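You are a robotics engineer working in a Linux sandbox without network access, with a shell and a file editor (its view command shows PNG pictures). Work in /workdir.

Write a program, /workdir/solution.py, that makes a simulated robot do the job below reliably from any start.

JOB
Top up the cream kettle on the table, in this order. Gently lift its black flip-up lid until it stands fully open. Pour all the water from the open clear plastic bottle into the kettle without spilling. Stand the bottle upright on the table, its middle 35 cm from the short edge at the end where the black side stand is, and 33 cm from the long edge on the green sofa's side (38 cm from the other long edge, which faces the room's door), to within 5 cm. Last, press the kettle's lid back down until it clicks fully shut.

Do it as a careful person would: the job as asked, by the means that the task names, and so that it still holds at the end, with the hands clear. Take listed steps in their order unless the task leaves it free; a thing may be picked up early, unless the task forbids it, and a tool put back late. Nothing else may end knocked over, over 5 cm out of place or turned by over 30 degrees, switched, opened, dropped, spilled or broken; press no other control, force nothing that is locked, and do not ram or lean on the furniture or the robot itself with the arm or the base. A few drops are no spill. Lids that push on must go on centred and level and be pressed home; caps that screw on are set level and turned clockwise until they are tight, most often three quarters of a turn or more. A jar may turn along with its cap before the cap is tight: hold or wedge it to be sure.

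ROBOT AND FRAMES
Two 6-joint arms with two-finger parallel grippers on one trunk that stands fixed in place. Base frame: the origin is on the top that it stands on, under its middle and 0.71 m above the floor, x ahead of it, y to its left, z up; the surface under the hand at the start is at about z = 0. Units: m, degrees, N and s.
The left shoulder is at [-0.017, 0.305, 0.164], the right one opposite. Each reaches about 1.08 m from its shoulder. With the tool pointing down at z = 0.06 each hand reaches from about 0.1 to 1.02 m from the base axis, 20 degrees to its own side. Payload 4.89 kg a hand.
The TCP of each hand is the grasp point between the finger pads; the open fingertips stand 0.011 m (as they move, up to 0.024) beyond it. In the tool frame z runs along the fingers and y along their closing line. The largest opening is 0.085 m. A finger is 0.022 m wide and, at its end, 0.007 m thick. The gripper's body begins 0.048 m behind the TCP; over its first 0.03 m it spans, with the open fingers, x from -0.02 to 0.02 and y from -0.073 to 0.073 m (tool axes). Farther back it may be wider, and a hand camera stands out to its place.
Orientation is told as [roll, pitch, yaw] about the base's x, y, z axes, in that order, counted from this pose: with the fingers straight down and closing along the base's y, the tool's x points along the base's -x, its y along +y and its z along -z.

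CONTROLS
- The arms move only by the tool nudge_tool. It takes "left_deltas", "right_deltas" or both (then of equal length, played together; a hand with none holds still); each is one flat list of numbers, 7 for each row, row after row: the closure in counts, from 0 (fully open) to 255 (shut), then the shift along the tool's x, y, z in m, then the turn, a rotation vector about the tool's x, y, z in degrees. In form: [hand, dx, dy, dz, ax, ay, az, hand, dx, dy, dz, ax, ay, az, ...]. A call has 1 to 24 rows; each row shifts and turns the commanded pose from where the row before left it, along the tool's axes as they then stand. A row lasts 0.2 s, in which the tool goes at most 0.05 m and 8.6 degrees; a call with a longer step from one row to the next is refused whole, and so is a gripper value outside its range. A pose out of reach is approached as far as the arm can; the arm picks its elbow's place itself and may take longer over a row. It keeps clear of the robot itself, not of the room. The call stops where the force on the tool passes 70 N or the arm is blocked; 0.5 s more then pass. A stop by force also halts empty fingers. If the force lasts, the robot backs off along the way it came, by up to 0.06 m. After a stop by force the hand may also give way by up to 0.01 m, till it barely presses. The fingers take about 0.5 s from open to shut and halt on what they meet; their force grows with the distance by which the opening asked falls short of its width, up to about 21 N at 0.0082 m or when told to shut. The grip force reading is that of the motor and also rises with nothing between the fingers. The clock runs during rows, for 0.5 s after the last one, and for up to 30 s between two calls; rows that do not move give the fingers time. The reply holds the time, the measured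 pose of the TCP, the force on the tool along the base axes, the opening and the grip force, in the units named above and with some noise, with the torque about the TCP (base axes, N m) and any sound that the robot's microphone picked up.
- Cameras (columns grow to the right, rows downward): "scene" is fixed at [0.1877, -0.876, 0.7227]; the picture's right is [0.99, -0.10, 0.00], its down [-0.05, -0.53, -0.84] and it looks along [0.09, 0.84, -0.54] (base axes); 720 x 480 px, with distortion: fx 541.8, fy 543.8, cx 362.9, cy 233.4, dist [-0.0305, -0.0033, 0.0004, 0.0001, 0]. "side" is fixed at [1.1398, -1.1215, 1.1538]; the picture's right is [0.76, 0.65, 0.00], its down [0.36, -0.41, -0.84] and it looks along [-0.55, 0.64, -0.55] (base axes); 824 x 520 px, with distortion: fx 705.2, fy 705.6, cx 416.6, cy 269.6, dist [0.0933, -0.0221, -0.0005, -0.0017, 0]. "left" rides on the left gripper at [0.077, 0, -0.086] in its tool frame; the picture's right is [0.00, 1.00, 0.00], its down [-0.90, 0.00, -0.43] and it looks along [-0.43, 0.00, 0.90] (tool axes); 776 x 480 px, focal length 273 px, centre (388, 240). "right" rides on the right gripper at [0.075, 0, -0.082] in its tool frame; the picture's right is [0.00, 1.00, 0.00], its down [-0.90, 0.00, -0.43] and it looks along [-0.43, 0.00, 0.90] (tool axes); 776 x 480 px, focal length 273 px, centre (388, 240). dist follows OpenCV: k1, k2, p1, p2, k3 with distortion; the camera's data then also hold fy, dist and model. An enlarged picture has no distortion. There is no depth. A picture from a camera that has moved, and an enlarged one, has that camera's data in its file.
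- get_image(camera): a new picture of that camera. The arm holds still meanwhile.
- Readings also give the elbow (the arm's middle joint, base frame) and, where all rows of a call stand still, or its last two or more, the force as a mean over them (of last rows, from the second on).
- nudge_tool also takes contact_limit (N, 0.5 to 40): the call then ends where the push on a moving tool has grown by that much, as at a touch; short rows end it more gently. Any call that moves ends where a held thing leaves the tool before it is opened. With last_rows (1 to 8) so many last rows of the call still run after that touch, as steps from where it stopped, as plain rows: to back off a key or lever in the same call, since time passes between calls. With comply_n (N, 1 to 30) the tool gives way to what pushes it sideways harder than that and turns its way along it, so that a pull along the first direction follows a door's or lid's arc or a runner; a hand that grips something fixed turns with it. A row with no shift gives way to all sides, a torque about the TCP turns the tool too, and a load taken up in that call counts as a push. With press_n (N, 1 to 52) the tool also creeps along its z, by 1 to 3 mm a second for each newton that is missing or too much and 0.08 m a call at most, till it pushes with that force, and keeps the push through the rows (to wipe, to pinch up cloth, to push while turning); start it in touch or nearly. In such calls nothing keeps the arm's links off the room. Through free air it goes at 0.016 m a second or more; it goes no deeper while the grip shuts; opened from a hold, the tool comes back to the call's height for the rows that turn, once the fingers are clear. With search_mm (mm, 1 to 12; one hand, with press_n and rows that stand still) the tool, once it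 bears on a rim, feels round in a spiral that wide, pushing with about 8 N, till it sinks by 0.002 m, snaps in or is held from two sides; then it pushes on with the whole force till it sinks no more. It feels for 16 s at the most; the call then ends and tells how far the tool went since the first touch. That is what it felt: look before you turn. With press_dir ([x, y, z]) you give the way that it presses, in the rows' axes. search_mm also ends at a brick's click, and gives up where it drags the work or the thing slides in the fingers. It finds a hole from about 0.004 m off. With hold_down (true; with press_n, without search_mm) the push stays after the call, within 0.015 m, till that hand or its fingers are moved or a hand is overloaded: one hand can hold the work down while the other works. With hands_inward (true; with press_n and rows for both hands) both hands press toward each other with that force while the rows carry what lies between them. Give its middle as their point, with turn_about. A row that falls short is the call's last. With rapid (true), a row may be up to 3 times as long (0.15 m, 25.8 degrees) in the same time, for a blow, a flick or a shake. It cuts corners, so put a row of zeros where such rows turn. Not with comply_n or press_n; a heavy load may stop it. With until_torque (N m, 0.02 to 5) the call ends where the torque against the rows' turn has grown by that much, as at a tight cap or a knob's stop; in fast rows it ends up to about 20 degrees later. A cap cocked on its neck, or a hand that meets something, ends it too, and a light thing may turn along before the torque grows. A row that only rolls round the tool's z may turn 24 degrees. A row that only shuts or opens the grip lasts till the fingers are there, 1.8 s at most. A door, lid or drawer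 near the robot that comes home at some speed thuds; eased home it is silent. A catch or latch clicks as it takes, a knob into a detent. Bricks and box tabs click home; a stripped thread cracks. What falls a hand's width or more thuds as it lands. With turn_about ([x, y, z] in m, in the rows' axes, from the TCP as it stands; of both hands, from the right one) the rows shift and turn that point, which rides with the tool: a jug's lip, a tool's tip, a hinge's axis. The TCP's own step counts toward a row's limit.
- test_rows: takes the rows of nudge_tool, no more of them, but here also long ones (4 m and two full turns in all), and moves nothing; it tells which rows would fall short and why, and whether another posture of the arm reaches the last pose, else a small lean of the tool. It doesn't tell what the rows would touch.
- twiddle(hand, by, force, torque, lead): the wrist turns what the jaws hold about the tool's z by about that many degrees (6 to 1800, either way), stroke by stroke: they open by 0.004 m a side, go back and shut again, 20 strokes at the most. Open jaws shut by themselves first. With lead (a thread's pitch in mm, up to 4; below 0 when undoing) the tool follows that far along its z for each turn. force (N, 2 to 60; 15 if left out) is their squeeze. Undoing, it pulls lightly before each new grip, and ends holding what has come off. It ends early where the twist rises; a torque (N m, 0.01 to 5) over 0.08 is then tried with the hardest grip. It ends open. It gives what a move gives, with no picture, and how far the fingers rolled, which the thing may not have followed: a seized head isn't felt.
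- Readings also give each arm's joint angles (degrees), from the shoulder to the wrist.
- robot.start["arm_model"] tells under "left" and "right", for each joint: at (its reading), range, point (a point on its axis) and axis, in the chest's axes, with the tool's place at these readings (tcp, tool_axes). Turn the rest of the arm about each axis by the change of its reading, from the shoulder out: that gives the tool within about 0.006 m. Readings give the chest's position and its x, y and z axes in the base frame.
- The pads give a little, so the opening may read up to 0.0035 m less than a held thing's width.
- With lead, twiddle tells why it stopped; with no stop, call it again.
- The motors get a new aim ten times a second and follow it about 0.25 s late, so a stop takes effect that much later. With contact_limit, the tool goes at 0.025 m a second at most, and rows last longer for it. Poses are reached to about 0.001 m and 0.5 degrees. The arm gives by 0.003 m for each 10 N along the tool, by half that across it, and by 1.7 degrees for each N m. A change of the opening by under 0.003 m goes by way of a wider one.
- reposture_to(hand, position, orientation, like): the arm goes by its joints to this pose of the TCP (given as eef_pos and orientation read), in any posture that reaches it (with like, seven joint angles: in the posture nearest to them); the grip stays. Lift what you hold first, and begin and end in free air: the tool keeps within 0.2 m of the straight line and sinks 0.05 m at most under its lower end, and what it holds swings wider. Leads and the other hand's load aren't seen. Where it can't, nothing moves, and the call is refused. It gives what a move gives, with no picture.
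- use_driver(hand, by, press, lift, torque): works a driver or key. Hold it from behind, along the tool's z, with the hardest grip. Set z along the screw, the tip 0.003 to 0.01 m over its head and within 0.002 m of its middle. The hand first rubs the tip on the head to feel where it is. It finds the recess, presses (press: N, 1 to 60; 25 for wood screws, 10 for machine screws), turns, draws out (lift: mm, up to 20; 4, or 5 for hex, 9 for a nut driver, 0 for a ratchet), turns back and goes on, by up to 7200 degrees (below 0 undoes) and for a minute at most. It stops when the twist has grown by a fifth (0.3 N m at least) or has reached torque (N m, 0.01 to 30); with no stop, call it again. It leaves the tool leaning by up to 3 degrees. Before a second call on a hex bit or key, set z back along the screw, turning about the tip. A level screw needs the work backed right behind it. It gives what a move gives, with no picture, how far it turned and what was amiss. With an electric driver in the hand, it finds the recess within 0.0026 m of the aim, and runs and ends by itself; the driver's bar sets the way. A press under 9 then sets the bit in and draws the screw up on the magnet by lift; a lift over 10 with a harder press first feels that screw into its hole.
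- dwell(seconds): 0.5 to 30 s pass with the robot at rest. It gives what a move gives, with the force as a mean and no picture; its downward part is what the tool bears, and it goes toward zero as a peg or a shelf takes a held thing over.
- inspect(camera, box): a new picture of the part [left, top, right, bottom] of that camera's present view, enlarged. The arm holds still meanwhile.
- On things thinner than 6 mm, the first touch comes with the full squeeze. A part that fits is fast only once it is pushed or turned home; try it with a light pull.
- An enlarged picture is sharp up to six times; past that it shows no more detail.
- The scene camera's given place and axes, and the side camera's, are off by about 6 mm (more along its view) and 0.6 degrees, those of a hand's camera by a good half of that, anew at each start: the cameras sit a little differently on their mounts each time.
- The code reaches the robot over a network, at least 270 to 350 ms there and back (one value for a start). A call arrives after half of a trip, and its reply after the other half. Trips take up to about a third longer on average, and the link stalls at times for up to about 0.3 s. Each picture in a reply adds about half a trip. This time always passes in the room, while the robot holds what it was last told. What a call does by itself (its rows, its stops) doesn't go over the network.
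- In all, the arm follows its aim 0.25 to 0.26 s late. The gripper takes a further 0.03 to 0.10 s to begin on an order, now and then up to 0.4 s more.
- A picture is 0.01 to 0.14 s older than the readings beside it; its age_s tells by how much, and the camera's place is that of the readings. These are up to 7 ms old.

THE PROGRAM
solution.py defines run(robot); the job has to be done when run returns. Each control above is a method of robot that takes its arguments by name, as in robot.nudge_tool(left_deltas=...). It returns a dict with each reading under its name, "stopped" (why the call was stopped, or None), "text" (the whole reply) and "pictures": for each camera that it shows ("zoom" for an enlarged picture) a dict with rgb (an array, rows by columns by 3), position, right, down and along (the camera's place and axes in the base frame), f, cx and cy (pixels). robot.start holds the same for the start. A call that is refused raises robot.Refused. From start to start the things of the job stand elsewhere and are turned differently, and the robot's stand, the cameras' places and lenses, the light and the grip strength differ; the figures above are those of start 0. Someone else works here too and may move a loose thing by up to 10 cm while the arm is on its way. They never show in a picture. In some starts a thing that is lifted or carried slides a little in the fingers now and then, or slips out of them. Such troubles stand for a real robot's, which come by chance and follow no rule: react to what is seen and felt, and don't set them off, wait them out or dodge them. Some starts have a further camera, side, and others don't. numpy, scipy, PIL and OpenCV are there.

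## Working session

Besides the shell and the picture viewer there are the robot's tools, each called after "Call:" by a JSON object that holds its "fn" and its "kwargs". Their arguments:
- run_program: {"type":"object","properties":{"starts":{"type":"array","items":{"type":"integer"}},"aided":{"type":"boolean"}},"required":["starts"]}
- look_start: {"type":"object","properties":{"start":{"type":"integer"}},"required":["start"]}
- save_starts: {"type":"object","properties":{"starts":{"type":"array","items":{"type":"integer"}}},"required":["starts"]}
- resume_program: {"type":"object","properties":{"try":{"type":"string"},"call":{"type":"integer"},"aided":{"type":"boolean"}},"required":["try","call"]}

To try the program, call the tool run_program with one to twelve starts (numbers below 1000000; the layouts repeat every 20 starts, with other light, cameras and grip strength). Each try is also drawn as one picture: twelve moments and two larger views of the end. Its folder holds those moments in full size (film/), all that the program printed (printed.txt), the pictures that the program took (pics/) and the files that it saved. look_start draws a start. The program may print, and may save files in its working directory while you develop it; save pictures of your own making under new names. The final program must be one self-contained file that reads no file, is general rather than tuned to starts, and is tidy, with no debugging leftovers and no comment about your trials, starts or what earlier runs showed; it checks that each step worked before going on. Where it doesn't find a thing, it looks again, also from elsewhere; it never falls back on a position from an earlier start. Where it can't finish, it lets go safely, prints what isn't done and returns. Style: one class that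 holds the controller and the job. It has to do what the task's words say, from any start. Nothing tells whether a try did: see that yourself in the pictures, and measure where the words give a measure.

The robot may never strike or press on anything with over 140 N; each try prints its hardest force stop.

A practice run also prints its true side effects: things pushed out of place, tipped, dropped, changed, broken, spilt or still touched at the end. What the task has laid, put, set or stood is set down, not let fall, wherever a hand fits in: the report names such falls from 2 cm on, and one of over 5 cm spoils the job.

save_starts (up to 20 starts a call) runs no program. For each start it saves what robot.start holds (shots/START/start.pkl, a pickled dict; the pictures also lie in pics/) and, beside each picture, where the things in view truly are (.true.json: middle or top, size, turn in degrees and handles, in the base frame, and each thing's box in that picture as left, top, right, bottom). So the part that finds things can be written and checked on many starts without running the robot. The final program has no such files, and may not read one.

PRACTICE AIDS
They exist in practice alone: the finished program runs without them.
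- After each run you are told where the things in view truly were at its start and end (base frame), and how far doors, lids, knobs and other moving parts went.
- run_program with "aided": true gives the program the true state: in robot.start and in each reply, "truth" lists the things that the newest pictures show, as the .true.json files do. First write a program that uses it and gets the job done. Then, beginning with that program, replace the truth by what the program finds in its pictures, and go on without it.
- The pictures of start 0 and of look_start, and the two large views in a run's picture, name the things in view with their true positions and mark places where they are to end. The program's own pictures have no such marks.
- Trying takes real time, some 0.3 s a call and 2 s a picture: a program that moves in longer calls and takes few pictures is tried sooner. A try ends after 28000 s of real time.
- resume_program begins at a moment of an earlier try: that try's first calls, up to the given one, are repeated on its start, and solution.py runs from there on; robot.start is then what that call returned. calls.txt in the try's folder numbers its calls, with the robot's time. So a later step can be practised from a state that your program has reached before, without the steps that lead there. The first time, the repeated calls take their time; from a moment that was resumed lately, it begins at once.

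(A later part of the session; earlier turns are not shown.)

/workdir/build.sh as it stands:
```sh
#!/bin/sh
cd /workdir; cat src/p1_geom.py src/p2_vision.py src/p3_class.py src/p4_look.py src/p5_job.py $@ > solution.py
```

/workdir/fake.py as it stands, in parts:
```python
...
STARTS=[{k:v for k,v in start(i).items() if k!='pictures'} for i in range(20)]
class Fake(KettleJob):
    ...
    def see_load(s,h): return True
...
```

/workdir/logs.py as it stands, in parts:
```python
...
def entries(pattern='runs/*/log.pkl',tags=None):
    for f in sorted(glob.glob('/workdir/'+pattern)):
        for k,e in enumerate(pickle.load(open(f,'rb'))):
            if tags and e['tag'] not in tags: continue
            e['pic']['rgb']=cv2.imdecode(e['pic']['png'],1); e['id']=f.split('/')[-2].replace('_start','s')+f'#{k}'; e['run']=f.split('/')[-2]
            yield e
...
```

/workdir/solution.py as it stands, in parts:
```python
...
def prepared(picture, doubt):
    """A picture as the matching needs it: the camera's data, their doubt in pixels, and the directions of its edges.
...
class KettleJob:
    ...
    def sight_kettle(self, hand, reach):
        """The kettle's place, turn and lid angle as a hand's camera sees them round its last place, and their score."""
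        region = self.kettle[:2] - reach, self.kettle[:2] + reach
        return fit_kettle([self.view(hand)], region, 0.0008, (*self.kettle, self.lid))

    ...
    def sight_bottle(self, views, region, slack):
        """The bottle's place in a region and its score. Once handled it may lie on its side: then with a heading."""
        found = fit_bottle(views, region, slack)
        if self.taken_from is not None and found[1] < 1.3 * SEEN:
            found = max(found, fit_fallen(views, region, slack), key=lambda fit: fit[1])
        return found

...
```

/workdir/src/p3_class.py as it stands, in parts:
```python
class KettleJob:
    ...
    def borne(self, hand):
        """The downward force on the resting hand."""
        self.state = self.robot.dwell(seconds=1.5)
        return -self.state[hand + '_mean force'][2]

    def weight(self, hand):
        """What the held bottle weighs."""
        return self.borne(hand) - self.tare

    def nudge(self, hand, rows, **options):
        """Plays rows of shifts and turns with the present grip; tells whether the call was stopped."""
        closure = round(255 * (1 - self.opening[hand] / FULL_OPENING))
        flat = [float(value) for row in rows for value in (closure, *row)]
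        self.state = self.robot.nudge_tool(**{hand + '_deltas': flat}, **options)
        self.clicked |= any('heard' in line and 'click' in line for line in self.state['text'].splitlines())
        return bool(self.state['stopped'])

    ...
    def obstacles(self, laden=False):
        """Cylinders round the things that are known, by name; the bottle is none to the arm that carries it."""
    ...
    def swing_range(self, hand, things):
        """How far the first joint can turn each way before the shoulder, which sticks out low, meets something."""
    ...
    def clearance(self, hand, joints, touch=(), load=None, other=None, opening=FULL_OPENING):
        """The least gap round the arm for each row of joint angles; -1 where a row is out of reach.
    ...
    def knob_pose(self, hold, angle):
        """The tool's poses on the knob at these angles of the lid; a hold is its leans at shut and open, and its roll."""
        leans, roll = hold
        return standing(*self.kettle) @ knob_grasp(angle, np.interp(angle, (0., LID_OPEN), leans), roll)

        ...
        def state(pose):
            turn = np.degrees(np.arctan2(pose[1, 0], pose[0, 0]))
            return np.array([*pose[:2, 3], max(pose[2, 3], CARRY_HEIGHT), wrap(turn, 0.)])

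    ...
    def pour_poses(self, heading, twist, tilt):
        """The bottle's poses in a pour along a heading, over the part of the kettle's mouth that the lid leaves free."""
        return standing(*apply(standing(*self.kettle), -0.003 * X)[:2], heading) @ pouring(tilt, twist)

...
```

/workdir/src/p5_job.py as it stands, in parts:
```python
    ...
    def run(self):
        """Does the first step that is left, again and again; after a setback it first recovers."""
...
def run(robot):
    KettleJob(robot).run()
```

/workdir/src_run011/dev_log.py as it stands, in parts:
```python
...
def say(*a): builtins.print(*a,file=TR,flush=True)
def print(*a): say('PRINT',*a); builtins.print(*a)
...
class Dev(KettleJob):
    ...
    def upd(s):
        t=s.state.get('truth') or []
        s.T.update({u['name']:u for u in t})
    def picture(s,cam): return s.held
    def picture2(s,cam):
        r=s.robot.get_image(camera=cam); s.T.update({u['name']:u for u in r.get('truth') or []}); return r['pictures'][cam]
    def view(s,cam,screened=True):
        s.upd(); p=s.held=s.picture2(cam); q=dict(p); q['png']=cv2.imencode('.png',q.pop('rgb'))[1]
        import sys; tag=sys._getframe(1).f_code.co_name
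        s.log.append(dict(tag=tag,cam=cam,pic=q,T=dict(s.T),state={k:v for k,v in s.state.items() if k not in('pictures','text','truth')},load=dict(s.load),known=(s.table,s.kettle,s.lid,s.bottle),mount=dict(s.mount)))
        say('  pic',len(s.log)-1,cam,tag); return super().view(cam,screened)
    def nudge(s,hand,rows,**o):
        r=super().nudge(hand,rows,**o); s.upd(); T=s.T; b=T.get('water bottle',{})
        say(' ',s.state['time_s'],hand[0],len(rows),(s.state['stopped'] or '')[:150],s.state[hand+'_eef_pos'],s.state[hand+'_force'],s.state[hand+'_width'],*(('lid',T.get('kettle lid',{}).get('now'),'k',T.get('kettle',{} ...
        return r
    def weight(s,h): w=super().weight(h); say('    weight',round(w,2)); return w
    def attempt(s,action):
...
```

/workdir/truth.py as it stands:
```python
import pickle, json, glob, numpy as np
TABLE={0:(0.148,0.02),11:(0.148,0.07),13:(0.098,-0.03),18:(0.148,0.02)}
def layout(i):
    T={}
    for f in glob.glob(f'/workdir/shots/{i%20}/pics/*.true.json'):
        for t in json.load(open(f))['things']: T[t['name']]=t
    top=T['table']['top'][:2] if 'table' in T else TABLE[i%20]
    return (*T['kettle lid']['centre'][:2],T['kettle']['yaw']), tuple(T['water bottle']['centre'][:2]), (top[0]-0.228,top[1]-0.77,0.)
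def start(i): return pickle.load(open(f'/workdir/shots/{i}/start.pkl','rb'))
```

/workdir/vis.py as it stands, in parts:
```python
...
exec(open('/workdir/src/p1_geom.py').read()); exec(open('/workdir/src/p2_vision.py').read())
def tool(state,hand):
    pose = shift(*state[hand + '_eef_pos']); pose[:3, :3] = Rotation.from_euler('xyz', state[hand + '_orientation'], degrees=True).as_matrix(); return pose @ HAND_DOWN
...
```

```bash
cd /workdir && python3 - <<'EOF'
import re
p='src/p3_class.py'; s=open(p).read()
s=s.replace('''"""The tool's poses on the knob at these angles of the lid; a hold is its leans at shut and open, and its roll."""''','''"""The tool's poses on the knob at these lid angles; a hold is its leans at shut and open, and its roll."""''')
s=s.replace('''"""The bottle's poses in a pour along a heading, over the part of the kettle's mouth that the lid leaves free."""''','''"""The bottle's poses in a pour along a heading, over that part of the mouth which the lid leaves free."""''')
open(p,'w').write(s)
p='src/dev_log.py'; s=open(p).read()
a=s.index("    def picture(s,cam)"); b=s.index("    def nudge")
s=s[:a]+'''    def view(s,cam,screened=True):
        s.upd(); real=s.robot; r=real.get_image(camera=cam); s.T.update({u['name']:u for u in r.get('truth') or []}); q=dict(r['pictures'][cam]); q['png']=cv2.imencode('.png',q.pop('rgb'))[1]
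        import sys,types; tag=sys._getframe(1).f_code.co_name
        s.log.append(dict(tag=tag,cam=cam,pic=q,T=dict(s.T),state={k:v for k,v in s.state.items() if k not in('pictures','text','truth')},load=dict(s.load),known=(s.table,s.kettle,s.lid,s.bottle),mount=dict(s.mount)))
        say('  pic',len(s.log)-1,cam,tag); s.robot=types.SimpleNamespace(get_image=lambda camera:r)
        try: return super().view(cam,screened)
        finally: s.robot=real
'''+s[b:]
open(p,'w').write(s)
p='fake.py'; s=open(p).read()
s=s.replace("    def weight(s,h)","    def borne(s,h): return 0.\n    def weight(s,h)")
open(p,'w').write(s)
p='vis.py'; s=open(p).read()
s=s.replace("def tool(state,hand):","_prep=prepared\ndef prepared(p,doubt=.5): return {**_prep(p,doubt),'rgb':p['rgb']}\ndef tool(state,hand):")
open(p,'w').write(s)
EOF
./build.sh; awk 'length>120' solution.py
cat > regress.py <<'EOF'
import numpy as np,pickle,cv2,time
from logs import *
def load(d):
    g={}; exec(''.join(open(f'/workdir/{d}/{n}.py').read() for n in('p1_geom','p2_vision','p3_class','p4_look','p5_job')),g); return g
A,B=load('src_run011'),load('src')
import types
n=0
for e in entries('runs/011_start62/log.pkl'):
    out=[]
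    for g in (A,B):
        st=dict(e['state']); st['pictures']={}
        r=types.SimpleNamespace(start=st,get_image=lambda camera:{'pictures':{camera:e['pic']}})
        j=g['KettleJob'](r); j.table,j.kettle,j.lid,j.bottle=e['known']; j.load=dict(e['load']); j.mount=dict(e['mount']); j.taken_from=np.zeros(2)
        h=e['cam']
        if e['tag']=='see_load': j.see_load(h); o=j.load[h].ravel()
        elif e['tag']=='sight_kettle': f,s=j.sight_kettle(h,.02); o=np.r_[f,s]
        elif e['tag']=='see_bottle': f,s=j.sight_bottle([j.view(h)],(j.bottle[:2]-.03,j.bottle[:2]+.03),.0008); o=np.r_[f,s]
        else: v=j.view(h); f,s=g['fit_table']([v]); o=np.r_[f,s,v['position']]
        if j.table is not None:
            Q=np.random.default_rng(0).uniform(g['JOINT_LOW'],g['JOINT_HIGH'],(300,6)); o=np.r_[o,j.clearance(h,Q,load=j.load[h],touch=('lid',))]
        out.append(o)
    print(e['id'],e['tag'],np.abs(out[0]-out[1]).max() if len(out[0])==len(out[1]) else 'LEN',flush=True)
EOF
export OMP_NUM_THREADS=1; (python3 regress.py > o0.txt 2>&1 &) ; python3 fake_real.py "range(20)" 2>&1 | cut -c1-160; cat o0.txt | awk '{print $2,$3}' | sort | uniq -c | sort -k3 -g | tail -20
```

```text
0 [  0.171   0.02  -58.   ] r rows 684 gap 15 26s ok 0  [0. 0.]
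1 [ 0.253 -0.075 42.   ] r rows 641 gap 21 14s ok 0  [0. 0.]
2 [ 0.115  0.124 23.   ] r rows 667 gap 12 11s ok 0  [0. 0.]
3 [ 0.183 -0.191 69.   ] r rows 608 gap 13 11s ok 0  [ 0. -0.]
4 [ 0.196 -0.017 27.   ] r rows 656 gap 14 16s ok 0  [0. 0.]
5 [  0.226  -0.124 124.   ] r rows 640 gap 21 11s ok 0  [ 0. -0.]
6 [ 0.188 -0.162 20.   ] r rows 697 gap -1000 44s ok 0  [-0. -0.]
7 [ 0.175 -0.16  95.   ] r rows 608 gap 17 9s ok 0  [-0.  0.]
8 [   0.263   -0.175 -176.   ] r rows 644 gap 21 22s ok 0  [0. 0.]
9 [  0.223  -0.045 -24.   ] r rows 652 gap 19 25s ok 0  [0. 0.]
10 [ 0.222  0.048 55.   ] r rows 636 gap 20 10s ok 0  [0. 0.]
11 [  0.201   0.032 -26.   ] r rows 687 gap 21 24s ok 0  [0. 0.]
12 [  0.254   0.262 -74.   ] r rows 722 gap 16 8s ok 0  [-0.  0.]
13 [   0.151   -0.008 -144.   ] r rows 654 gap 21 14s ok 0  [0. 0.]
14 [ 0.44   0.063 97.   ] r rows 652 gap 16 12s ok 0  [0. 0.]
15 [  0.203  -0.173 175.   ] l rows 651 gap -1000 21s ok 0  [ 0. -0.]
16 [   0.32    -0.056 -143.   ] r rows 619 gap 21 16s ok 0  [0. 0.]
17 [   0.255   -0.029 -100.   ] r rows 669 gap 21 40s ok 0  [0. 0.]
18 [   0.307   -0.03  -135.   ] r rows 614 gap 20 14s ok 0  [0. 0.]
19 [ 0.271 -0.093 61.   ] r rows 637 gap 20 13s ok 0  [0. 0.]
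      4 survey 0.0
      9 sight_kettle 0.0
     12 see_bottle 0.0
      1 sight_kettle 2.7755575615628914e-17
      1 sight_kettle 4.163336342344337e-17
      1 see_load 5.551115123125783e-17
      1 sight_kettle 6.938893903907228e-17
      3 see_load 8.326672684688674e-17
      2 see_load 1.0408340855860843e-16
     11 see_load 1.1102230246251565e-16
      1 see_load 1.249000902703301e-16
```

```bash
cd /workdir && cat > t26.py <<'EOF'
from fake import *
import traceback
class F(Fake):
    def clearance(s,hand,joints,**k):
        g=super().clearance(hand,joints,**k)
        if sys._getframe(1).f_code.co_name=='nudge' and g.min()<0:
            print(hand,[f.name for f in traceback.extract_stack()[-7:-2]],np.array(joints)[g<0][:4],s.swing_range(hand,s.obstacles(laden=k['load'] is not None)),np.array(joints)[[0,-1]])
        return g
for i in (6,15):
    K,B,T=layout(i); K=np.array(K); K[:2]-=.003*np.array([np.cos(np.radians(K[2])),np.sin(np.radians(K[2]))])
    F(STARTS[i],K,B,T).run()
EOF
OMP_NUM_THREADS=1 python3 t26.py
```

```text
right ['open_lid', 'take_knob', 'travel', 'move', 'glide'] [[-18.059 -22.507  69.805  17.927 100.087 -15.999]
 [-14.206 -23.386  73.101  22.409  99.377 -13.697]] (np.float64(-13.964304001997945), np.float64(130.5)) [[-18.059 -22.507  69.805  17.927 100.087 -15.999]
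 [ 36.726 -35.001 116.66   81.659  90.     16.726]]
Done: the water is in the kettle, the bottle stands at its place and the lid is shut.
right ['open_lid', 'take_knob', 'travel', 'move', 'glide'] [[-22.352 -22.647  66.068  18.6   100.595 -19.774]
 [-18.938 -23.311  69.307  22.791  99.907 -16.202]] (np.float64(-16.512349551488235), np.float64(130.5)) [[-22.352 -22.647  66.068  18.6   100.595 -19.774]
 [ 30.099 -32.854 115.824  82.97   90.     35.099]]
Done: the water is in the kettle, the bottle stands at its place and the lid is shut.
```

```bash
cd /workdir && ./build.sh && cp -r src src_run012 && md5sum solution.py
```

```text
d15cef5296de787e9cf8c845308e31c8  solution.py
```

Call:
{"fn": "run_program", "kwargs": {"starts": [71,72,73,74,75,76,77,78,79,80,81,82]}}

```text
start 71: the program ran to its end; ended at 313 s after 115 calls; force stops 0; side effects: none; picture: runs/012_start71/film.png
truly, at the start (base frame, m): kettle lid middle [0.204, 0.031, 0.199], turned to -0.0 degrees (shut 0.0, open 82.0); water bottle middle [0.499, -0.125, 0.107], turned 99.0 degrees; kettle middle [0.229, 0.018, 0.098], turned -26.0 degrees
truly, at the end (base frame, m): kettle lid middle [0.205, 0.031, 0.199], turned to -0.0 degrees (shut 0.0, open 82.0); water bottle middle [0.254, -0.344, 0.107], turned 124.0 degrees; kettle middle [0.23, 0.019, 0.098], turned -26.0 degrees
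truly, parts that move: kettle lid turns from 0 (shut) to 82 (open) degrees: -0 at the start, -0 to 82 on the way, -0 at the end; kettle switch turns from 0 (shut) to 14 (open) degrees: -0 at the start, -0 to -0 on the way, 0 at the end
Done: the water is in the kettle, the bottle stands at its place and the lid is shut.

start 72: the program ran to its end; ended at 447 s after 172 calls; force stops 0; side effects: none; picture: runs/012_start72/film.png
truly, at the start (base frame, m): kettle lid middle [0.255, 0.259, 0.199], turned to -0.0 degrees (shut 0.0, open 82.0); water bottle middle [0.506, -0.598, 0.107], turned -138.0 degrees; kettle middle [0.262, 0.232, 0.098], turned -74.0 degrees; table top [0.148, -0.08, 0.0], turned 90.0 degrees
truly, at the end (base frame, m): kettle lid middle [0.255, 0.258, 0.199], turned to -0.0 degrees (shut 0.0, open 82.0); water bottle middle [0.249, -0.497, 0.107], turned -112.0 degrees; kettle middle [0.262, 0.231, 0.098], turned -75.0 degrees; table top [0.148, -0.08, 0.0], turned 90.0 degrees
truly, parts that move: kettle lid turns from 0 (shut) to 82 (open) degrees: -0 at the start, -0 to 82 on the way, -0 at the end; kettle switch turns from 0 (shut) to 14 (open) degrees: 0 at the start, 0 to 0 on the way, 0 at the end
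Setback: the bottle has slipped.
Done: the water is in the kettle, the bottle stands at its place and the lid is shut.

start 73: the program ran to its end; ended at 299 s after 113 calls; force stops 0; side effects: none; picture: runs/012_start73/film.png
truly, at the start (base frame, m): kettle lid middle [0.149, -0.01, 0.199], turned to -0.0 degrees (shut 0.0, open 82.0); water bottle middle [0.526, -0.409, 0.107], turned 151.0 degrees; kettle middle [0.126, -0.026, 0.098], turned -144.0 degrees
truly, at the end (base frame, m): kettle lid middle [0.149, -0.01, 0.199], turned to -0.0 degrees (shut 0.0, open 82.0); water bottle middle [0.202, -0.451, 0.107], turned -179.0 degrees; kettle middle [0.126, -0.026, 0.098], turned -144.0 degrees
truly, parts that move: kettle lid turns from 0 (shut) to 82 (open) degrees: -0 at the start, -0 to 82 on the way, -0 at the end; kettle switch turns from 0 (shut) to 14 (open) degrees: 0 at the start, 0 to 0 on the way, 0 at the end
Done: the water is in the kettle, the bottle stands at its place and the lid is shut.

start 74: the program ran to its end; ended at 282 s after 109 calls; force stops 0; side effects: none; picture: runs/012_start74/film.png
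truly, at the start (base frame, m): kettle lid middle [0.44, 0.066, 0.199], turned to -0.0 degrees (shut 0.0, open 82.0); water bottle middle [0.519, -0.288, 0.107], turned 170.0 degrees; kettle middle [0.437, 0.094, 0.098], turned 97.0 degrees; table top [0.149, -0.03, 0.0], turned 90.0 degrees
truly, at the end (base frame, m): kettle lid middle [0.44, 0.066, 0.199], turned to -0.0 degrees (shut 0.0, open 82.0); water bottle middle [0.26, -0.44, 0.107], turned -167.0 degrees; kettle middle [0.437, 0.094, 0.098], turned 97.0 degrees; table top [0.149, -0.03, 0.0], turned 90.0 degrees
truly, parts that move: kettle lid turns from 0 (shut) to 82 (open) degrees: -0 at the start, -0 to 82 on the way, -0 at the end; kettle switch turns from 0 (shut) to 14 (open) degrees: 0 at the start, 0 to 0 on the way, 0 at the end
Done: the water is in the kettle, the bottle stands at its place and the lid is shut.

start 75: the program ran to its end; ended at 303 s after 112 calls; force stops 0; side effects: none; picture: runs/012_start75/film.png
truly, at the start (base frame, m): kettle lid middle [0.2, -0.173, 0.199], turned to -0.0 degrees (shut 0.0, open 82.0); water bottle middle [0.443, -0.082, 0.107], turned -122.0 degrees; kettle middle [0.172, -0.17, 0.098], turned 175.0 degrees; table top [0.148, 0.07, 0.0], turned 90.0 degrees
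truly, at the end (base frame, m): kettle lid middle [0.199, -0.173, 0.199], turned to -0.0 degrees (shut 0.0, open 82.0); water bottle middle [0.25, -0.34, 0.107], turned -129.0 degrees; kettle middle [0.171, -0.17, 0.098], turned 174.0 degrees; table top [0.148, 0.07, 0.0], turned 90.0 degrees
truly, parts that move: kettle lid turns from 0 (shut) to 82 (open) degrees: -0 at the start, -0 to 82 on the way, -0 at the end; kettle switch turns from 0 (shut) to 14 (open) degrees: -0 at the start, -0 to -0 on the way, 0 at the end
Done: the water is in the kettle, the bottle stands at its place and the lid is shut.

start 76: the program ran to its end; ended at 280 s after 107 calls; force stops 0; side effects: none; picture: runs/012_start76/film.png
truly, at the start (base frame, m): kettle lid middle [0.318, -0.058, 0.199], turned to -0.0 degrees (shut 0.0, open 82.0); water bottle middle [0.301, -0.334, 0.107], turned 19.0 degrees; kettle middle [0.295, -0.074, 0.098], turned -143.0 degrees; table top [0.148, 0.02, 0.0], turned 90.0 degrees
truly, at the end (base frame, m): kettle lid middle [0.318, -0.058, 0.199], turned to -0.0 degrees (shut 0.0, open 82.0); water bottle middle [0.255, -0.394, 0.107], turned 18.0 degrees; kettle middle [0.295, -0.074, 0.098], turned -143.0 degrees; table top [0.148, 0.02, 0.0], turned 90.0 degrees
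truly, parts that move: kettle lid turns from 0 (shut) to 82 (open) degrees: -0 at the start, -0 to 82 on the way, -0 at the end; kettle switch turns from 0 (shut) to 14 (open) degrees: -0 at the start, -0 to -0 on the way, 0 at the end
Done: the water is in the kettle, the bottle stands at its place and the lid is shut.

start 77: the program ran to its end; ended at 335 s after 121 calls; force stops 0; side effects: none; picture: runs/012_start77/film.png
truly, at the start (base frame, m): kettle lid middle [0.254, -0.032, 0.199], turned to -0.0 degrees (shut 0.0, open 82.0); water bottle middle [0.574, -0.089, 0.107], turned 170.0 degrees; kettle middle [0.248, -0.06, 0.098], turned -100.0 degrees; table top [0.148, 0.02, 0.0], turned 90.0 degrees
truly, at the end (base frame, m): kettle lid middle [0.254, -0.033, 0.199], turned to -0.0 degrees (shut 0.0, open 82.0); water bottle middle [0.253, -0.4, 0.107], turned -145.0 degrees; kettle middle [0.249, -0.06, 0.098], turned -100.0 degrees; table top [0.148, 0.02, 0.0], turned 90.0 degrees
truly, parts that move: kettle lid turns from 0 (shut) to 82 (open) degrees: -0 at the start, -0 to 82 on the way, -0 at the end; kettle switch turns from 0 (shut) to 14 (open) degrees: -0 at the start, -0 to -0 on the way, 0 at the end
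Done: the water is in the kettle, the bottle stands at its place and the lid is shut.

start 78: the program ran to its end; ended at 289 s after 110 calls; force stops 0; side effects: none; picture: runs/012_start78/film.png
truly, at the start (base frame, m): kettle lid middle [0.305, -0.032, 0.199], turned to -0.0 degrees (shut 0.0, open 82.0); water bottle middle [0.599, -0.204, 0.107], turned 0.0 degrees; kettle middle [0.285, -0.051, 0.098], turned -135.0 degrees; table top [0.148, 0.02, 0.0], turned 90.0 degrees
truly, at the end (base frame, m): kettle lid middle [0.305, -0.032, 0.199], turned to -0.0 degrees (shut 0.0, open 82.0); water bottle middle [0.254, -0.402, 0.107], turned 45.0 degrees; kettle middle [0.285, -0.051, 0.098], turned -135.0 degrees; table top [0.148, 0.02, 0.0], turned 90.0 degrees
truly, parts that move: kettle lid turns from 0 (shut) to 82 (open) degrees: -0 at the start, -0 to 82 on the way, -0 at the end; kettle switch turns from 0 (shut) to 14 (open) degrees: -0 at the start, -0 to -0 on the way, 0 at the end
Done: the water is in the kettle, the bottle stands at its place and the lid is shut.

start 79: the program ran to its end; ended at 285 s after 109 calls; force stops 0; side effects: none; picture: runs/012_start79/film.png
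truly, at the start (base frame, m): kettle lid middle [0.272, -0.09, 0.199], turned to -0.0 degrees (shut 0.0, open 82.0); water bottle middle [0.371, -0.38, 0.107], turned -104.0 degrees; kettle middle [0.286, -0.065, 0.098], turned 61.0 degrees; table top [0.148, 0.02, 0.0], turned 90.0 degrees; kettle switch middle [0.382, -0.09, 0.022], turned to -0.0 degrees (shut 0.0, open 14.0)
truly, at the end (base frame, m): kettle lid middle [0.273, -0.088, 0.199], turned to -0.0 degrees (shut 0.0, open 82.0); water bottle middle [0.254, -0.394, 0.107], turned -105.0 degrees; kettle middle [0.286, -0.064, 0.098], turned 62.0 degrees; table top [0.148, 0.02, 0.0], turned 90.0 degrees
truly, parts that move: kettle lid turns from 0 (shut) to 82 (open) degrees: -0 at the start, -0 to 82 on the way, -0 at the end; kettle switch turns from 0 (shut) to 14 (open) degrees: -0 at the start, -0 to -0 on the way, 0 at the end
Done: the water is in the kettle, the bottle stands at its place and the lid is shut.

start 80: the program ran to its end; ended at 306 s after 119 calls; force stops 0; side effects: none; picture: runs/012_start80/film.png
truly, at the start (base frame, m): kettle lid middle [0.173, 0.017, 0.199], turned to -0.0 degrees (shut 0.0, open 82.0); water bottle middle [0.421, -0.324, 0.107], turned -52.0 degrees; kettle middle [0.188, -0.006, 0.098], turned -58.0 degrees
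truly, at the end (base frame, m): kettle lid middle [0.174, 0.017, 0.199], turned to -0.0 degrees (shut 0.0, open 82.0); water bottle middle [0.253, -0.395, 0.107], turned -52.0 degrees; kettle middle [0.188, -0.007, 0.098], turned -57.0 degrees
truly, parts that move: kettle lid turns from 0 (shut) to 82 (open) degrees: -0 at the start, -0 to 82 on the way, -0 at the end; kettle switch turns from 0 (shut) to 14 (open) degrees: -0 at the start, -0 to -0 on the way, 0 at the end
Done: the water is in the kettle, the bottle stands at its place and the lid is shut.

start 81: the program ran to its end; ended at 287 s after 108 calls; force stops 0; side effects: none; picture: runs/012_start81/film.png
truly, at the start (base frame, m): kettle lid middle [0.255, -0.073, 0.199], turned to -0.0 degrees (shut 0.0, open 82.0); water bottle middle [0.512, -0.226, 0.107], turned 0.0 degrees; kettle middle [0.276, -0.055, 0.098], turned 42.0 degrees; table top [0.098, 0.02, 0.0], turned 90.0 degrees
truly, at the end (base frame, m): kettle lid middle [0.258, -0.072, 0.199], turned to -0.0 degrees (shut 0.0, open 82.0); water bottle middle [0.207, -0.41, 0.107], turned 22.0 degrees; kettle middle [0.28, -0.055, 0.098], turned 39.0 degrees; table top [0.098, 0.02, 0.0], turned 90.0 degrees
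truly, parts that move: kettle lid turns from 0 (shut) to 82 (open) degrees: -0 at the start, -0 to 82 on the way, -0 at the end; kettle switch turns from 0 (shut) to 14 (open) degrees: -0 at the start, -0 to -0 on the way, 0 at the end
Done: the water is in the kettle, the bottle stands at its place and the lid is shut.

start 82: the program ran to its end; ended at 285 s after 109 calls; force stops 0; side effects: none; picture: runs/012_start82/film.png
truly, at the start (base frame, m): kettle lid middle [0.118, 0.125, 0.199], turned to -0.0 degrees (shut 0.0, open 82.0); water bottle middle [0.383, -0.026, 0.107], turned -95.0 degrees; kettle middle [0.143, 0.136, 0.098], turned 23.0 degrees; table top [0.148, 0.22, 0.0], turned 90.0 degrees
truly, at the end (base frame, m): kettle lid middle [0.118, 0.126, 0.199], turned to -0.0 degrees (shut 0.0, open 82.0); water bottle middle [0.259, -0.2, 0.107], turned -96.0 degrees; kettle middle [0.144, 0.137, 0.098], turned 23.0 degrees
truly, parts that move: kettle lid turns from 0 (shut) to 82 (open) degrees: -0 at the start, -0 to 82 on the way, -0 at the end; kettle switch turns from 0 (shut) to 14 (open) degrees: 0 at the start, 0 to 0 on the way, 0 at the end
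Done: the water is in the kettle, the bottle stands at its place and the lid is shut.
```

View /workdir/runs/012_start72/film.png

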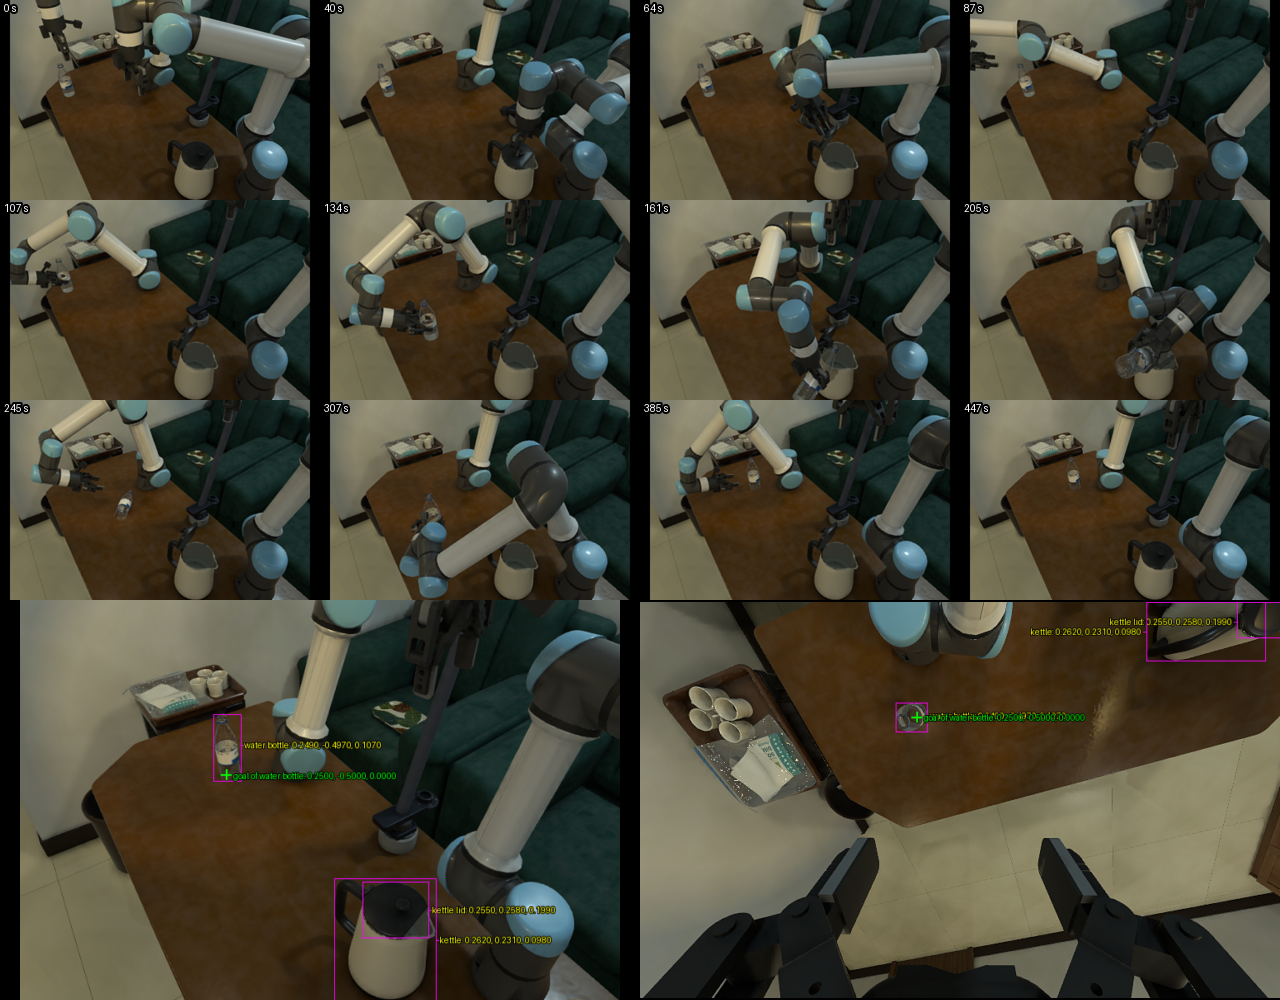

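```bash
cd /workdir; cat runs/012_start72/calls.txt | awk '{printf "%s:%s:%s  ", $1,$2,$4} END{print ""}' | sed 's/nudge_tool/n/g; s/get_image/IMG/g'; ls runs/012_start72/pics | tr '\n' ' '
```

```text
1:0.2:IMG  2:0.9:IMG  3:3.9:n  4:6.5:n  5:6.9:IMG  6:7.5:IMG  7:30.8:n  8:35.3:n  9:35.6:IMG  10:40.3:n  11:40.6:IMG  12:45.2:n  13:46.8:n  14:48.5:n  15:50.5:n  16:53.1:n  17:55.7:n  18:58.3:n  19:61.0:n  20:63.5:n  21:65.5:n  22:67.8:n  23:70.3:n  24:70.6:IMG  25:81.6:n  26:87.0:n  27:87.3:IMG  28:90.9:n  29:91.2:IMG  30:94.2:n  31:94.5:IMG  32:97.5:n  33:99.1:n  34:101.4:dwell  35:103.1:n  36:104.7:n  37:107.1:n  38:107.5:IMG  39:113.8:n  40:114.1:IMG  41:116.4:IMG  42:120.4:n  43:120.7:IMG  44:123.1:IMG  45:127.2:n  46:127.5:IMG  47:129.6:IMG  48:133.8:n  49:134.1:IMG  50:135.8:IMG  51:139.9:n  52:140.2:IMG  53:141.9:IMG  54:146.1:n  55:146.4:IMG  56:150.8:dwell  57:151.1:IMG  58:155.4:n  59:155.7:IMG  60:160.4:n  61:160.8:IMG  62:162.4:IMG  63:167.3:n  64:171.4:n  65:173.8:dwell  66:174.1:IMG  67:178.8:n  68:181.2:dwell  69:181.5:IMG  70:185.7:n  71:188.1:dwell  72:188.4:IMG  73:192.7:n  74:194.9:dwell  75:195.3:IMG  76:200.6:n  77:202.9:dwell  78:205.2:dwell  79:205.5:IMG  80:211.7:n  81:217.0:n  82:219.2:dwell  83:221.5:n  84:221.9:IMG  85:225.8:n  86:226.1:IMG  87:230.3:n  88:230.6:IMG  89:234.6:n  90:234.9:IMG  91:236.0:IMG  92:238.3:n  93:240.4:n  94:242.0:n  95:245.3:n  96:245.6:IMG  97:247.8:IMG  98:268.0:n  99:277.0:n  100:277.3:IMG  101:281.5:n  102:281.8:IMG  103:285.6:n  104:285.9:IMG  105:289.8:n  106:291.4:n  107:293.7:dwell  108:295.3:n  109:296.9:n  110:299.4:n  111:299.7:IMG  112:306.8:n  113:307.1:IMG  114:310.2:n  115:310.6:IMG  116:313.8:n  117:318.2:n  118:319.8:n  119:321.5:n  120:324.8:n  121:325.1:IMG  122:331.5:n  123:336.3:n  124:336.6:IMG  125:340.4:n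  126:340.8:IMG  127:343.8:n  128:344.1:IMG  129:347.1:n  130:348.8:n  131:351.1:dwell  132:352.7:n  133:354.8:n  134:357.2:n  135:357.5:IMG  136:358.8:IMG  137:362.5:n  138:362.9:IMG  139:366.6:n  140:366.9:IMG  141:370.7:n  142:371.0:IMG  143:374.3:n  144:378.2:n  145:379.8:n  146:381.4:n  147:384.7:n  148:385.1:IMG  149:391.7:n  150:395.8:n  151:396.1:IMG  152:401.0:n  153:401.3:IMG  154:405.6:n  155:407.3:n  156:408.9:n  157:411.6:n  158:414.2:n  159:416.9:n  160:419.5:n  161:422.1:n  162:424.1:n  163:426.0:n  164:428.0:n  165:430.0:n  166:431.9:n  167:436.4:n  168:439.0:n  169:441.1:n  170:441.4:IMG  171:446.1:n  172:446.4:IMG  
000_left.json 000_left.png 000_right.json 000_right.png 000_scene.json 000_scene.png 000_side.json 000_side.png 001_left.json 001_left.png 002_right.json 002_right.png 006_left.json 006_left.png 007_right.json 007_right.png 011_left.json 011_left.png 014_left.json 014_left.png 032_left.json 032_left.png 037_right.json 037_right.png 039_right.json 039_right.png 042_right.json 042_right.png 051_right.json 051_right.png 054_left.json 054_left.png 055_right.json 055_right.png 058_left.json 058_left.png 059_right.json 059_right.png 062_left.json 062_left.png 063_right.json 063_right.png 065_left.json 065_left.png 067_right.json 067_right.png 069_left.json 069_left.png 070_right.json 070_right.png 073_left.json 073_left.png 076_right.json 076_right.png 078_right.json 078_right.png 081_left.json 081_left.png 082_right.json 082_right.png 087_right.json 087_right.png 091_right.json 091_right.png 094_right.json 094_right.png 098_right.json 098_right.png 103_right.json 103_right.png 109_right.json 109_right.png 111_right.json 111_right.png 114_right.json 114_right.png 116_right.json 116_right.png 117_right.json 117_right.png 123_left.json 123_left.png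 124_right.json 124_right.png 128_left.json 128_left.png 130_left.json 130_left.png 133_left.json 133_left.png 140_left.json 140_left.png 143_left.json 143_left.png 145_left.json 145_left.png 152_left.json 152_left.png 155_right.json 155_right.png 157_right.json 157_right.png 160_right.json 160_right.png 167_right.json 167_right.png 168_right.json 168_right.png 171_right.json 171_right.png 173_right.json 173_right.png 175_right.json 175_right.png 182_right.json 182_right.png 185_left.json 185_left.png 187_left.json 187_left.png 206_left.json 206_left.png 208_right.json 208_right.png 
```

Call:
{"fn": "run_program", "kwargs": {"starts": [83,84,85,86,87,88,89,90,1234,20417,333335,901006]}}

```text
start 83: the program ran to its end; ended at 263 s after 104 calls; force stops 0; side effects: none; picture: runs/013_start83/film.png
truly, at the start (base frame, m): kettle lid middle [0.184, -0.188, 0.199], turned to -0.0 degrees (shut 0.0, open 82.0); water bottle middle [0.393, -0.289, 0.107], turned 49.0 degrees; kettle middle [0.195, -0.162, 0.098], turned 69.0 degrees; table top [0.149, 0.02, 0.0], turned 90.0 degrees
truly, at the end (base frame, m): kettle lid middle [0.185, -0.184, 0.199], turned to -0.0 degrees (shut 0.0, open 82.0); water bottle middle [0.259, -0.386, 0.107], turned 32.0 degrees; kettle middle [0.194, -0.157, 0.098], turned 72.0 degrees; table top [0.149, 0.02, 0.0], turned 90.0 degrees
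truly, parts that move: kettle lid turns from 0 (shut) to 82 (open) degrees: -0 at the start, -0 to 82 on the way, -0 at the end; kettle switch turns from 0 (shut) to 14 (open) degrees: -0 at the start, -0 to -0 on the way, 0 at the end
Done: the water is in the kettle, the bottle stands at its place and the lid is shut.

start 84: the program ran to its end; ended at 297 s after 112 calls; force stops 0; side effects: none; picture: runs/013_start84/film.png
truly, at the start (base frame, m): kettle lid middle [0.199, -0.016, 0.199], turned to -0.0 degrees (shut 0.0, open 82.0); water bottle middle [0.434, 0.018, 0.107], turned -173.0 degrees; kettle middle [0.224, -0.004, 0.098], turned 27.0 degrees; table top [0.148, 0.22, 0.0], turned 90.0 degrees
truly, at the end (base frame, m): kettle lid middle [0.2, -0.015, 0.199], turned to -0.0 degrees (shut 0.0, open 82.0); water bottle middle [0.257, -0.198, 0.107], turned -159.0 degrees; kettle middle [0.225, -0.004, 0.098], turned 26.0 degrees; table top [0.148, 0.22, 0.0], turned 90.0 degrees
truly, parts that move: kettle lid turns from 0 (shut) to 82 (open) degrees: -0 at the start, -0 to 82 on the way, -0 at the end; kettle switch turns from 0 (shut) to 14 (open) degrees: -0 at the start, -0 to -0 on the way, 0 at the end
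Done: the water is in the kettle, the bottle stands at its place and the lid is shut.

start 85: the program ran to its end; ended at 281 s after 108 calls; force stops 0; side effects: none; picture: runs/013_start85/film.png
truly, at the start (base frame, m): kettle lid middle [0.224, -0.122, 0.199], turned to -0.0 degrees (shut 0.0, open 82.0); water bottle middle [0.576, -0.37, 0.107], turned -166.0 degrees; kettle middle [0.209, -0.099, 0.098], turned 124.0 degrees; table top [0.148, 0.02, 0.0], turned 90.0 degrees
truly, at the end (base frame, m): kettle lid middle [0.224, -0.122, 0.199], turned to -0.0 degrees (shut 0.0, open 82.0); water bottle middle [0.256, -0.389, 0.107], turned -112.0 degrees; kettle middle [0.209, -0.099, 0.098], turned 123.0 degrees; table top [0.148, 0.02, 0.0], turned 90.0 degrees
truly, parts that move: kettle lid turns from 0 (shut) to 82 (open) degrees: -0 at the start, -0 to 82 on the way, -0 at the end; kettle switch turns from 0 (shut) to 14 (open) degrees: -0 at the start, -0 to -0 on the way, 0 at the end
Done: the water is in the kettle, the bottle stands at its place and the lid is shut.

start 86: the program ran to its end; ended at 152 s after 67 calls; force stops 0; side effects: none; picture: runs/013_start86/film.png
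truly, at the start (base frame, m): kettle lid middle [0.191, -0.161, 0.199], turned to -0.0 degrees (shut 0.0, open 82.0); water bottle middle [0.562, -0.136, 0.107], turned -111.0 degrees; kettle middle [0.218, -0.152, 0.098], turned 20.0 degrees; table top [0.149, -0.03, 0.0], turned 90.0 degrees
truly, at the end (base frame, m): kettle lid middle [0.238, -0.144, 0.256], turned to 82.0 degrees (shut 0.0, open 82.0); water bottle middle [0.562, -0.136, 0.107], turned -111.0 degrees; kettle middle [0.217, -0.152, 0.098], turned 20.0 degrees; table top [0.149, -0.03, 0.0], turned 90.0 degrees; kettle switch middle [0.273, -0.235, 0.022], turned to 0.0 degrees (shut 0.0, open 14.0)
truly, parts that move: kettle lid turns from 0 (shut) to 82 (open) degrees: -0 at the start, -0 to 82 on the way, 82 at the end; kettle switch turns from 0 (shut) to 14 (open) degrees: -0 at the start, -0 to -0 on the way, 0 at the end
Setback: neither hand can take the bottle where it has to go.
Setback: neither hand can take the bottle where it has to go.
Setback: neither hand can take the bottle where it has to go.
Setback: neither hand can take the bottle where it has to go.
Setback: neither hand can take the bottle where it has to go.
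Setback: neither hand can take the bottle where it has to go.
Setback: neither hand can take the bottle where it has to go.
Setback: neither hand can take the bottle where it has to go.
Setback: neither hand can take the bottle where it has to go.
Not done: pour the water; stand the bottle at its place; press the lid shut; take the hands away.

start 87: the program ran to its end; ended at 274 s after 105 calls; force stops 0; side effects: none; picture: runs/013_start87/film.png
truly, at the start (base frame, m): kettle lid middle [0.175, -0.157, 0.199], turned to -0.0 degrees (shut 0.0, open 82.0); water bottle middle [0.435, -0.074, 0.107], turned -20.0 degrees; kettle middle [0.173, -0.129, 0.098], turned 95.0 degrees; table top [0.149, 0.02, 0.0], turned 90.0 degrees
truly, at the end (base frame, m): kettle lid middle [0.175, -0.155, 0.199], turned to -0.0 degrees (shut 0.0, open 82.0); water bottle middle [0.257, -0.394, 0.107], turned 63.0 degrees; kettle middle [0.172, -0.127, 0.098], turned 96.0 degrees; table top [0.149, 0.02, 0.0], turned 90.0 degrees
truly, parts that move: kettle lid turns from 0 (shut) to 82 (open) degrees: -0 at the start, -0 to 82 on the way, -0 at the end; kettle switch turns from 0 (shut) to 14 (open) degrees: -0 at the start, -0 to -0 on the way, 0 at the end
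Done: the water is in the kettle, the bottle stands at its place and the lid is shut.

start 88: the program ran to its end; ended at 291 s after 109 calls; force stops 0; side effects: none; picture: runs/013_start88/film.png
truly, at the start (base frame, m): kettle lid middle [0.26, -0.175, 0.199], turned to -0.0 degrees (shut 0.0, open 82.0); water bottle middle [0.457, -0.457, 0.107], turned -39.0 degrees; kettle middle [0.232, -0.176, 0.098], turned -176.0 degrees; table top [0.149, -0.03, 0.0], turned 90.0 degrees
truly, at the end (base frame, m): kettle lid middle [0.26, -0.175, 0.199], turned to -0.0 degrees (shut 0.0, open 82.0); water bottle middle [0.258, -0.45, 0.107], turned -38.0 degrees; kettle middle [0.232, -0.176, 0.098], turned -176.0 degrees; table top [0.149, -0.03, 0.0], turned 90.0 degrees
truly, parts that move: kettle lid turns from 0 (shut) to 82 (open) degrees: -0 at the start, -0 to 82 on the way, -0 at the end; kettle switch turns from 0 (shut) to 14 (open) degrees: -0 at the start, -0 to -0 on the way, 0 at the end
Done: the water is in the kettle, the bottle stands at its place and the lid is shut.

start 89: the program ran to its end; ended at 313 s after 119 calls; force stops 0; side effects: none; picture: runs/013_start89/film.png
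truly, at the start (base frame, m): kettle lid middle [0.226, -0.046, 0.199], turned to -0.0 degrees (shut 0.0, open 82.0); water bottle middle [0.493, -0.141, 0.107], turned -168.0 degrees; kettle middle [0.252, -0.058, 0.098], turned -24.0 degrees
truly, at the end (base frame, m): kettle lid middle [0.227, -0.046, 0.199], turned to -0.0 degrees (shut 0.0, open 82.0); water bottle middle [0.26, -0.446, 0.107], turned -139.0 degrees; kettle middle [0.252, -0.057, 0.098], turned -24.0 degrees; table top [0.149, -0.03, 0.0], turned 90.0 degrees
truly, parts that move: kettle lid turns from 0 (shut) to 82 (open) degrees: -0 at the start, -0 to 82 on the way, -0 at the end; kettle switch turns from 0 (shut) to 14 (open) degrees: -0 at the start, -0 to -0 on the way, 0 at the end
Done: the water is in the kettle, the bottle stands at its place and the lid is shut.

start 90: the program ran to its end; ended at 281 s after 108 calls; force stops 0; side effects: none; picture: runs/013_start90/film.png
truly, at the start (base frame, m): kettle lid middle [0.224, 0.05, 0.199], turned to -0.0 degrees (shut 0.0, open 82.0); water bottle middle [0.475, -0.174, 0.107], turned -88.0 degrees; kettle middle [0.24, 0.073, 0.098], turned 55.0 degrees; table top [0.149, 0.07, 0.0], turned 90.0 degrees; kettle switch middle [0.333, 0.036, 0.022], turned to -0.0 degrees (shut 0.0, open 14.0)
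truly, at the end (base frame, m): kettle lid middle [0.224, 0.051, 0.199], turned to -0.0 degrees (shut 0.0, open 82.0); water bottle middle [0.253, -0.342, 0.107], turned -74.0 degrees; kettle middle [0.24, 0.073, 0.098], turned 54.0 degrees; table top [0.149, 0.07, 0.0], turned 90.0 degrees
truly, parts that move: kettle lid turns from 0 (shut) to 82 (open) degrees: -0 at the start, -0 to 82 on the way, -0 at the end; kettle switch turns from 0 (shut) to 14 (open) degrees: -0 at the start, -0 to -0 on the way, 0 at the end
Done: the water is in the kettle, the bottle stands at its place and the lid is shut.

start 1234: the program ran to its end; ended at 285 s after 108 calls; force stops 0; side effects: none; picture: runs/013_start1234/film.png
truly, at the start (base frame, m): kettle lid middle [0.44, 0.066, 0.199], turned to -0.0 degrees (shut 0.0, open 82.0); water bottle middle [0.519, -0.288, 0.107], turned 170.0 degrees; kettle middle [0.437, 0.094, 0.098], turned 97.0 degrees; table top [0.149, -0.03, 0.0], turned 90.0 degrees
truly, at the end (base frame, m): kettle lid middle [0.44, 0.068, 0.199], turned to -0.0 degrees (shut 0.0, open 82.0); water bottle middle [0.257, -0.442, 0.107], turned -167.0 degrees; kettle middle [0.437, 0.095, 0.098], turned 96.0 degrees; table top [0.149, -0.03, 0.0], turned 90.0 degrees
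truly, parts that move: kettle lid turns from 0 (shut) to 82 (open) degrees: -0 at the start, -0 to 82 on the way, -0 at the end; kettle switch turns from 0 (shut) to 14 (open) degrees: 0 at the start, 0 to 0 on the way, 0 at the end
Done: the water is in the kettle, the bottle stands at its place and the lid is shut.

start 20417: the program ran to its end; ended at 321 s after 117 calls; force stops 0; side effects: none; picture: runs/013_start20417/film.png
truly, at the start (base frame, m): kettle lid middle [0.254, -0.032, 0.199], turned to -0.0 degrees (shut 0.0, open 82.0); water bottle middle [0.574, -0.089, 0.107], turned 170.0 degrees; kettle middle [0.248, -0.06, 0.098], turned -100.0 degrees; table top [0.149, 0.02, 0.0], turned 90.0 degrees
truly, at the end (base frame, m): kettle lid middle [0.254, -0.033, 0.199], turned to -0.0 degrees (shut 0.0, open 82.0); water bottle middle [0.252, -0.388, 0.107], turned -145.0 degrees; kettle middle [0.248, -0.061, 0.098], turned -101.0 degrees; table top [0.149, 0.02, 0.0], turned 90.0 degrees
truly, parts that move: kettle lid turns from 0 (shut) to 82 (open) degrees: -0 at the start, -0 to 82 on the way, -0 at the end; kettle switch turns from 0 (shut) to 14 (open) degrees: -0 at the start, -0 to -0 on the way, 0 at the end
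Done: the water is in the kettle, the bottle stands at its place and the lid is shut.

start 333335: the program ran to its end; ended at 297 s after 111 calls; force stops 0; side effects: none; picture: runs/013_start333335/film.png
truly, at the start (base frame, m): kettle lid middle [0.2, -0.173, 0.199], turned to -0.0 degrees (shut 0.0, open 82.0); water bottle middle [0.443, -0.082, 0.107], turned -122.0 degrees; kettle middle [0.172, -0.17, 0.098], turned 175.0 degrees; table top [0.148, 0.07, 0.0], turned 90.0 degrees
truly, at the end (base frame, m): kettle lid middle [0.197, -0.172, 0.199], turned to -0.0 degrees (shut 0.0, open 82.0); water bottle middle [0.247, -0.341, 0.107], turned -129.0 degrees; kettle middle [0.17, -0.169, 0.098], turned 174.0 degrees; table top [0.148, 0.07, 0.0], turned 90.0 degrees
truly, parts that move: kettle lid turns from 0 (shut) to 82 (open) degrees: -0 at the start, -0 to 82 on the way, -0 at the end; kettle switch turns from 0 (shut) to 14 (open) degrees: -0 at the start, -0 to -0 on the way, 0 at the end
Done: the water is in the kettle, the bottle stands at its place and the lid is shut.

start 901006: the program ran to its end; ended at 335 s after 125 calls; force stops 0; side effects: none; picture: runs/013_start901006/film.png
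truly, at the start (base frame, m): kettle lid middle [0.191, -0.161, 0.199], turned to -0.0 degrees (shut 0.0, open 82.0); water bottle middle [0.562, -0.136, 0.107], turned -111.0 degrees; kettle middle [0.218, -0.152, 0.098], turned 20.0 degrees; table top [0.149, -0.03, 0.0], turned 90.0 degrees
truly, at the end (base frame, m): kettle lid middle [0.192, -0.16, 0.199], turned to -0.0 degrees (shut 0.0, open 82.0); water bottle middle [0.252, -0.448, 0.107], turned -6.0 degrees; kettle middle [0.218, -0.151, 0.098], turned 20.0 degrees; table top [0.149, -0.03, 0.0], turned 90.0 degrees
truly, parts that move: kettle lid turns from 0 (shut) to 82 (open) degrees: -0 at the start, -0 to 82 on the way, -0 at the end; kettle switch turns from 0 (shut) to 14 (open) degrees: -0 at the start, -0 to -0 on the way, 0 at the end
Done: the water is in the kettle, the bottle stands at its place and the lid is shut.
```

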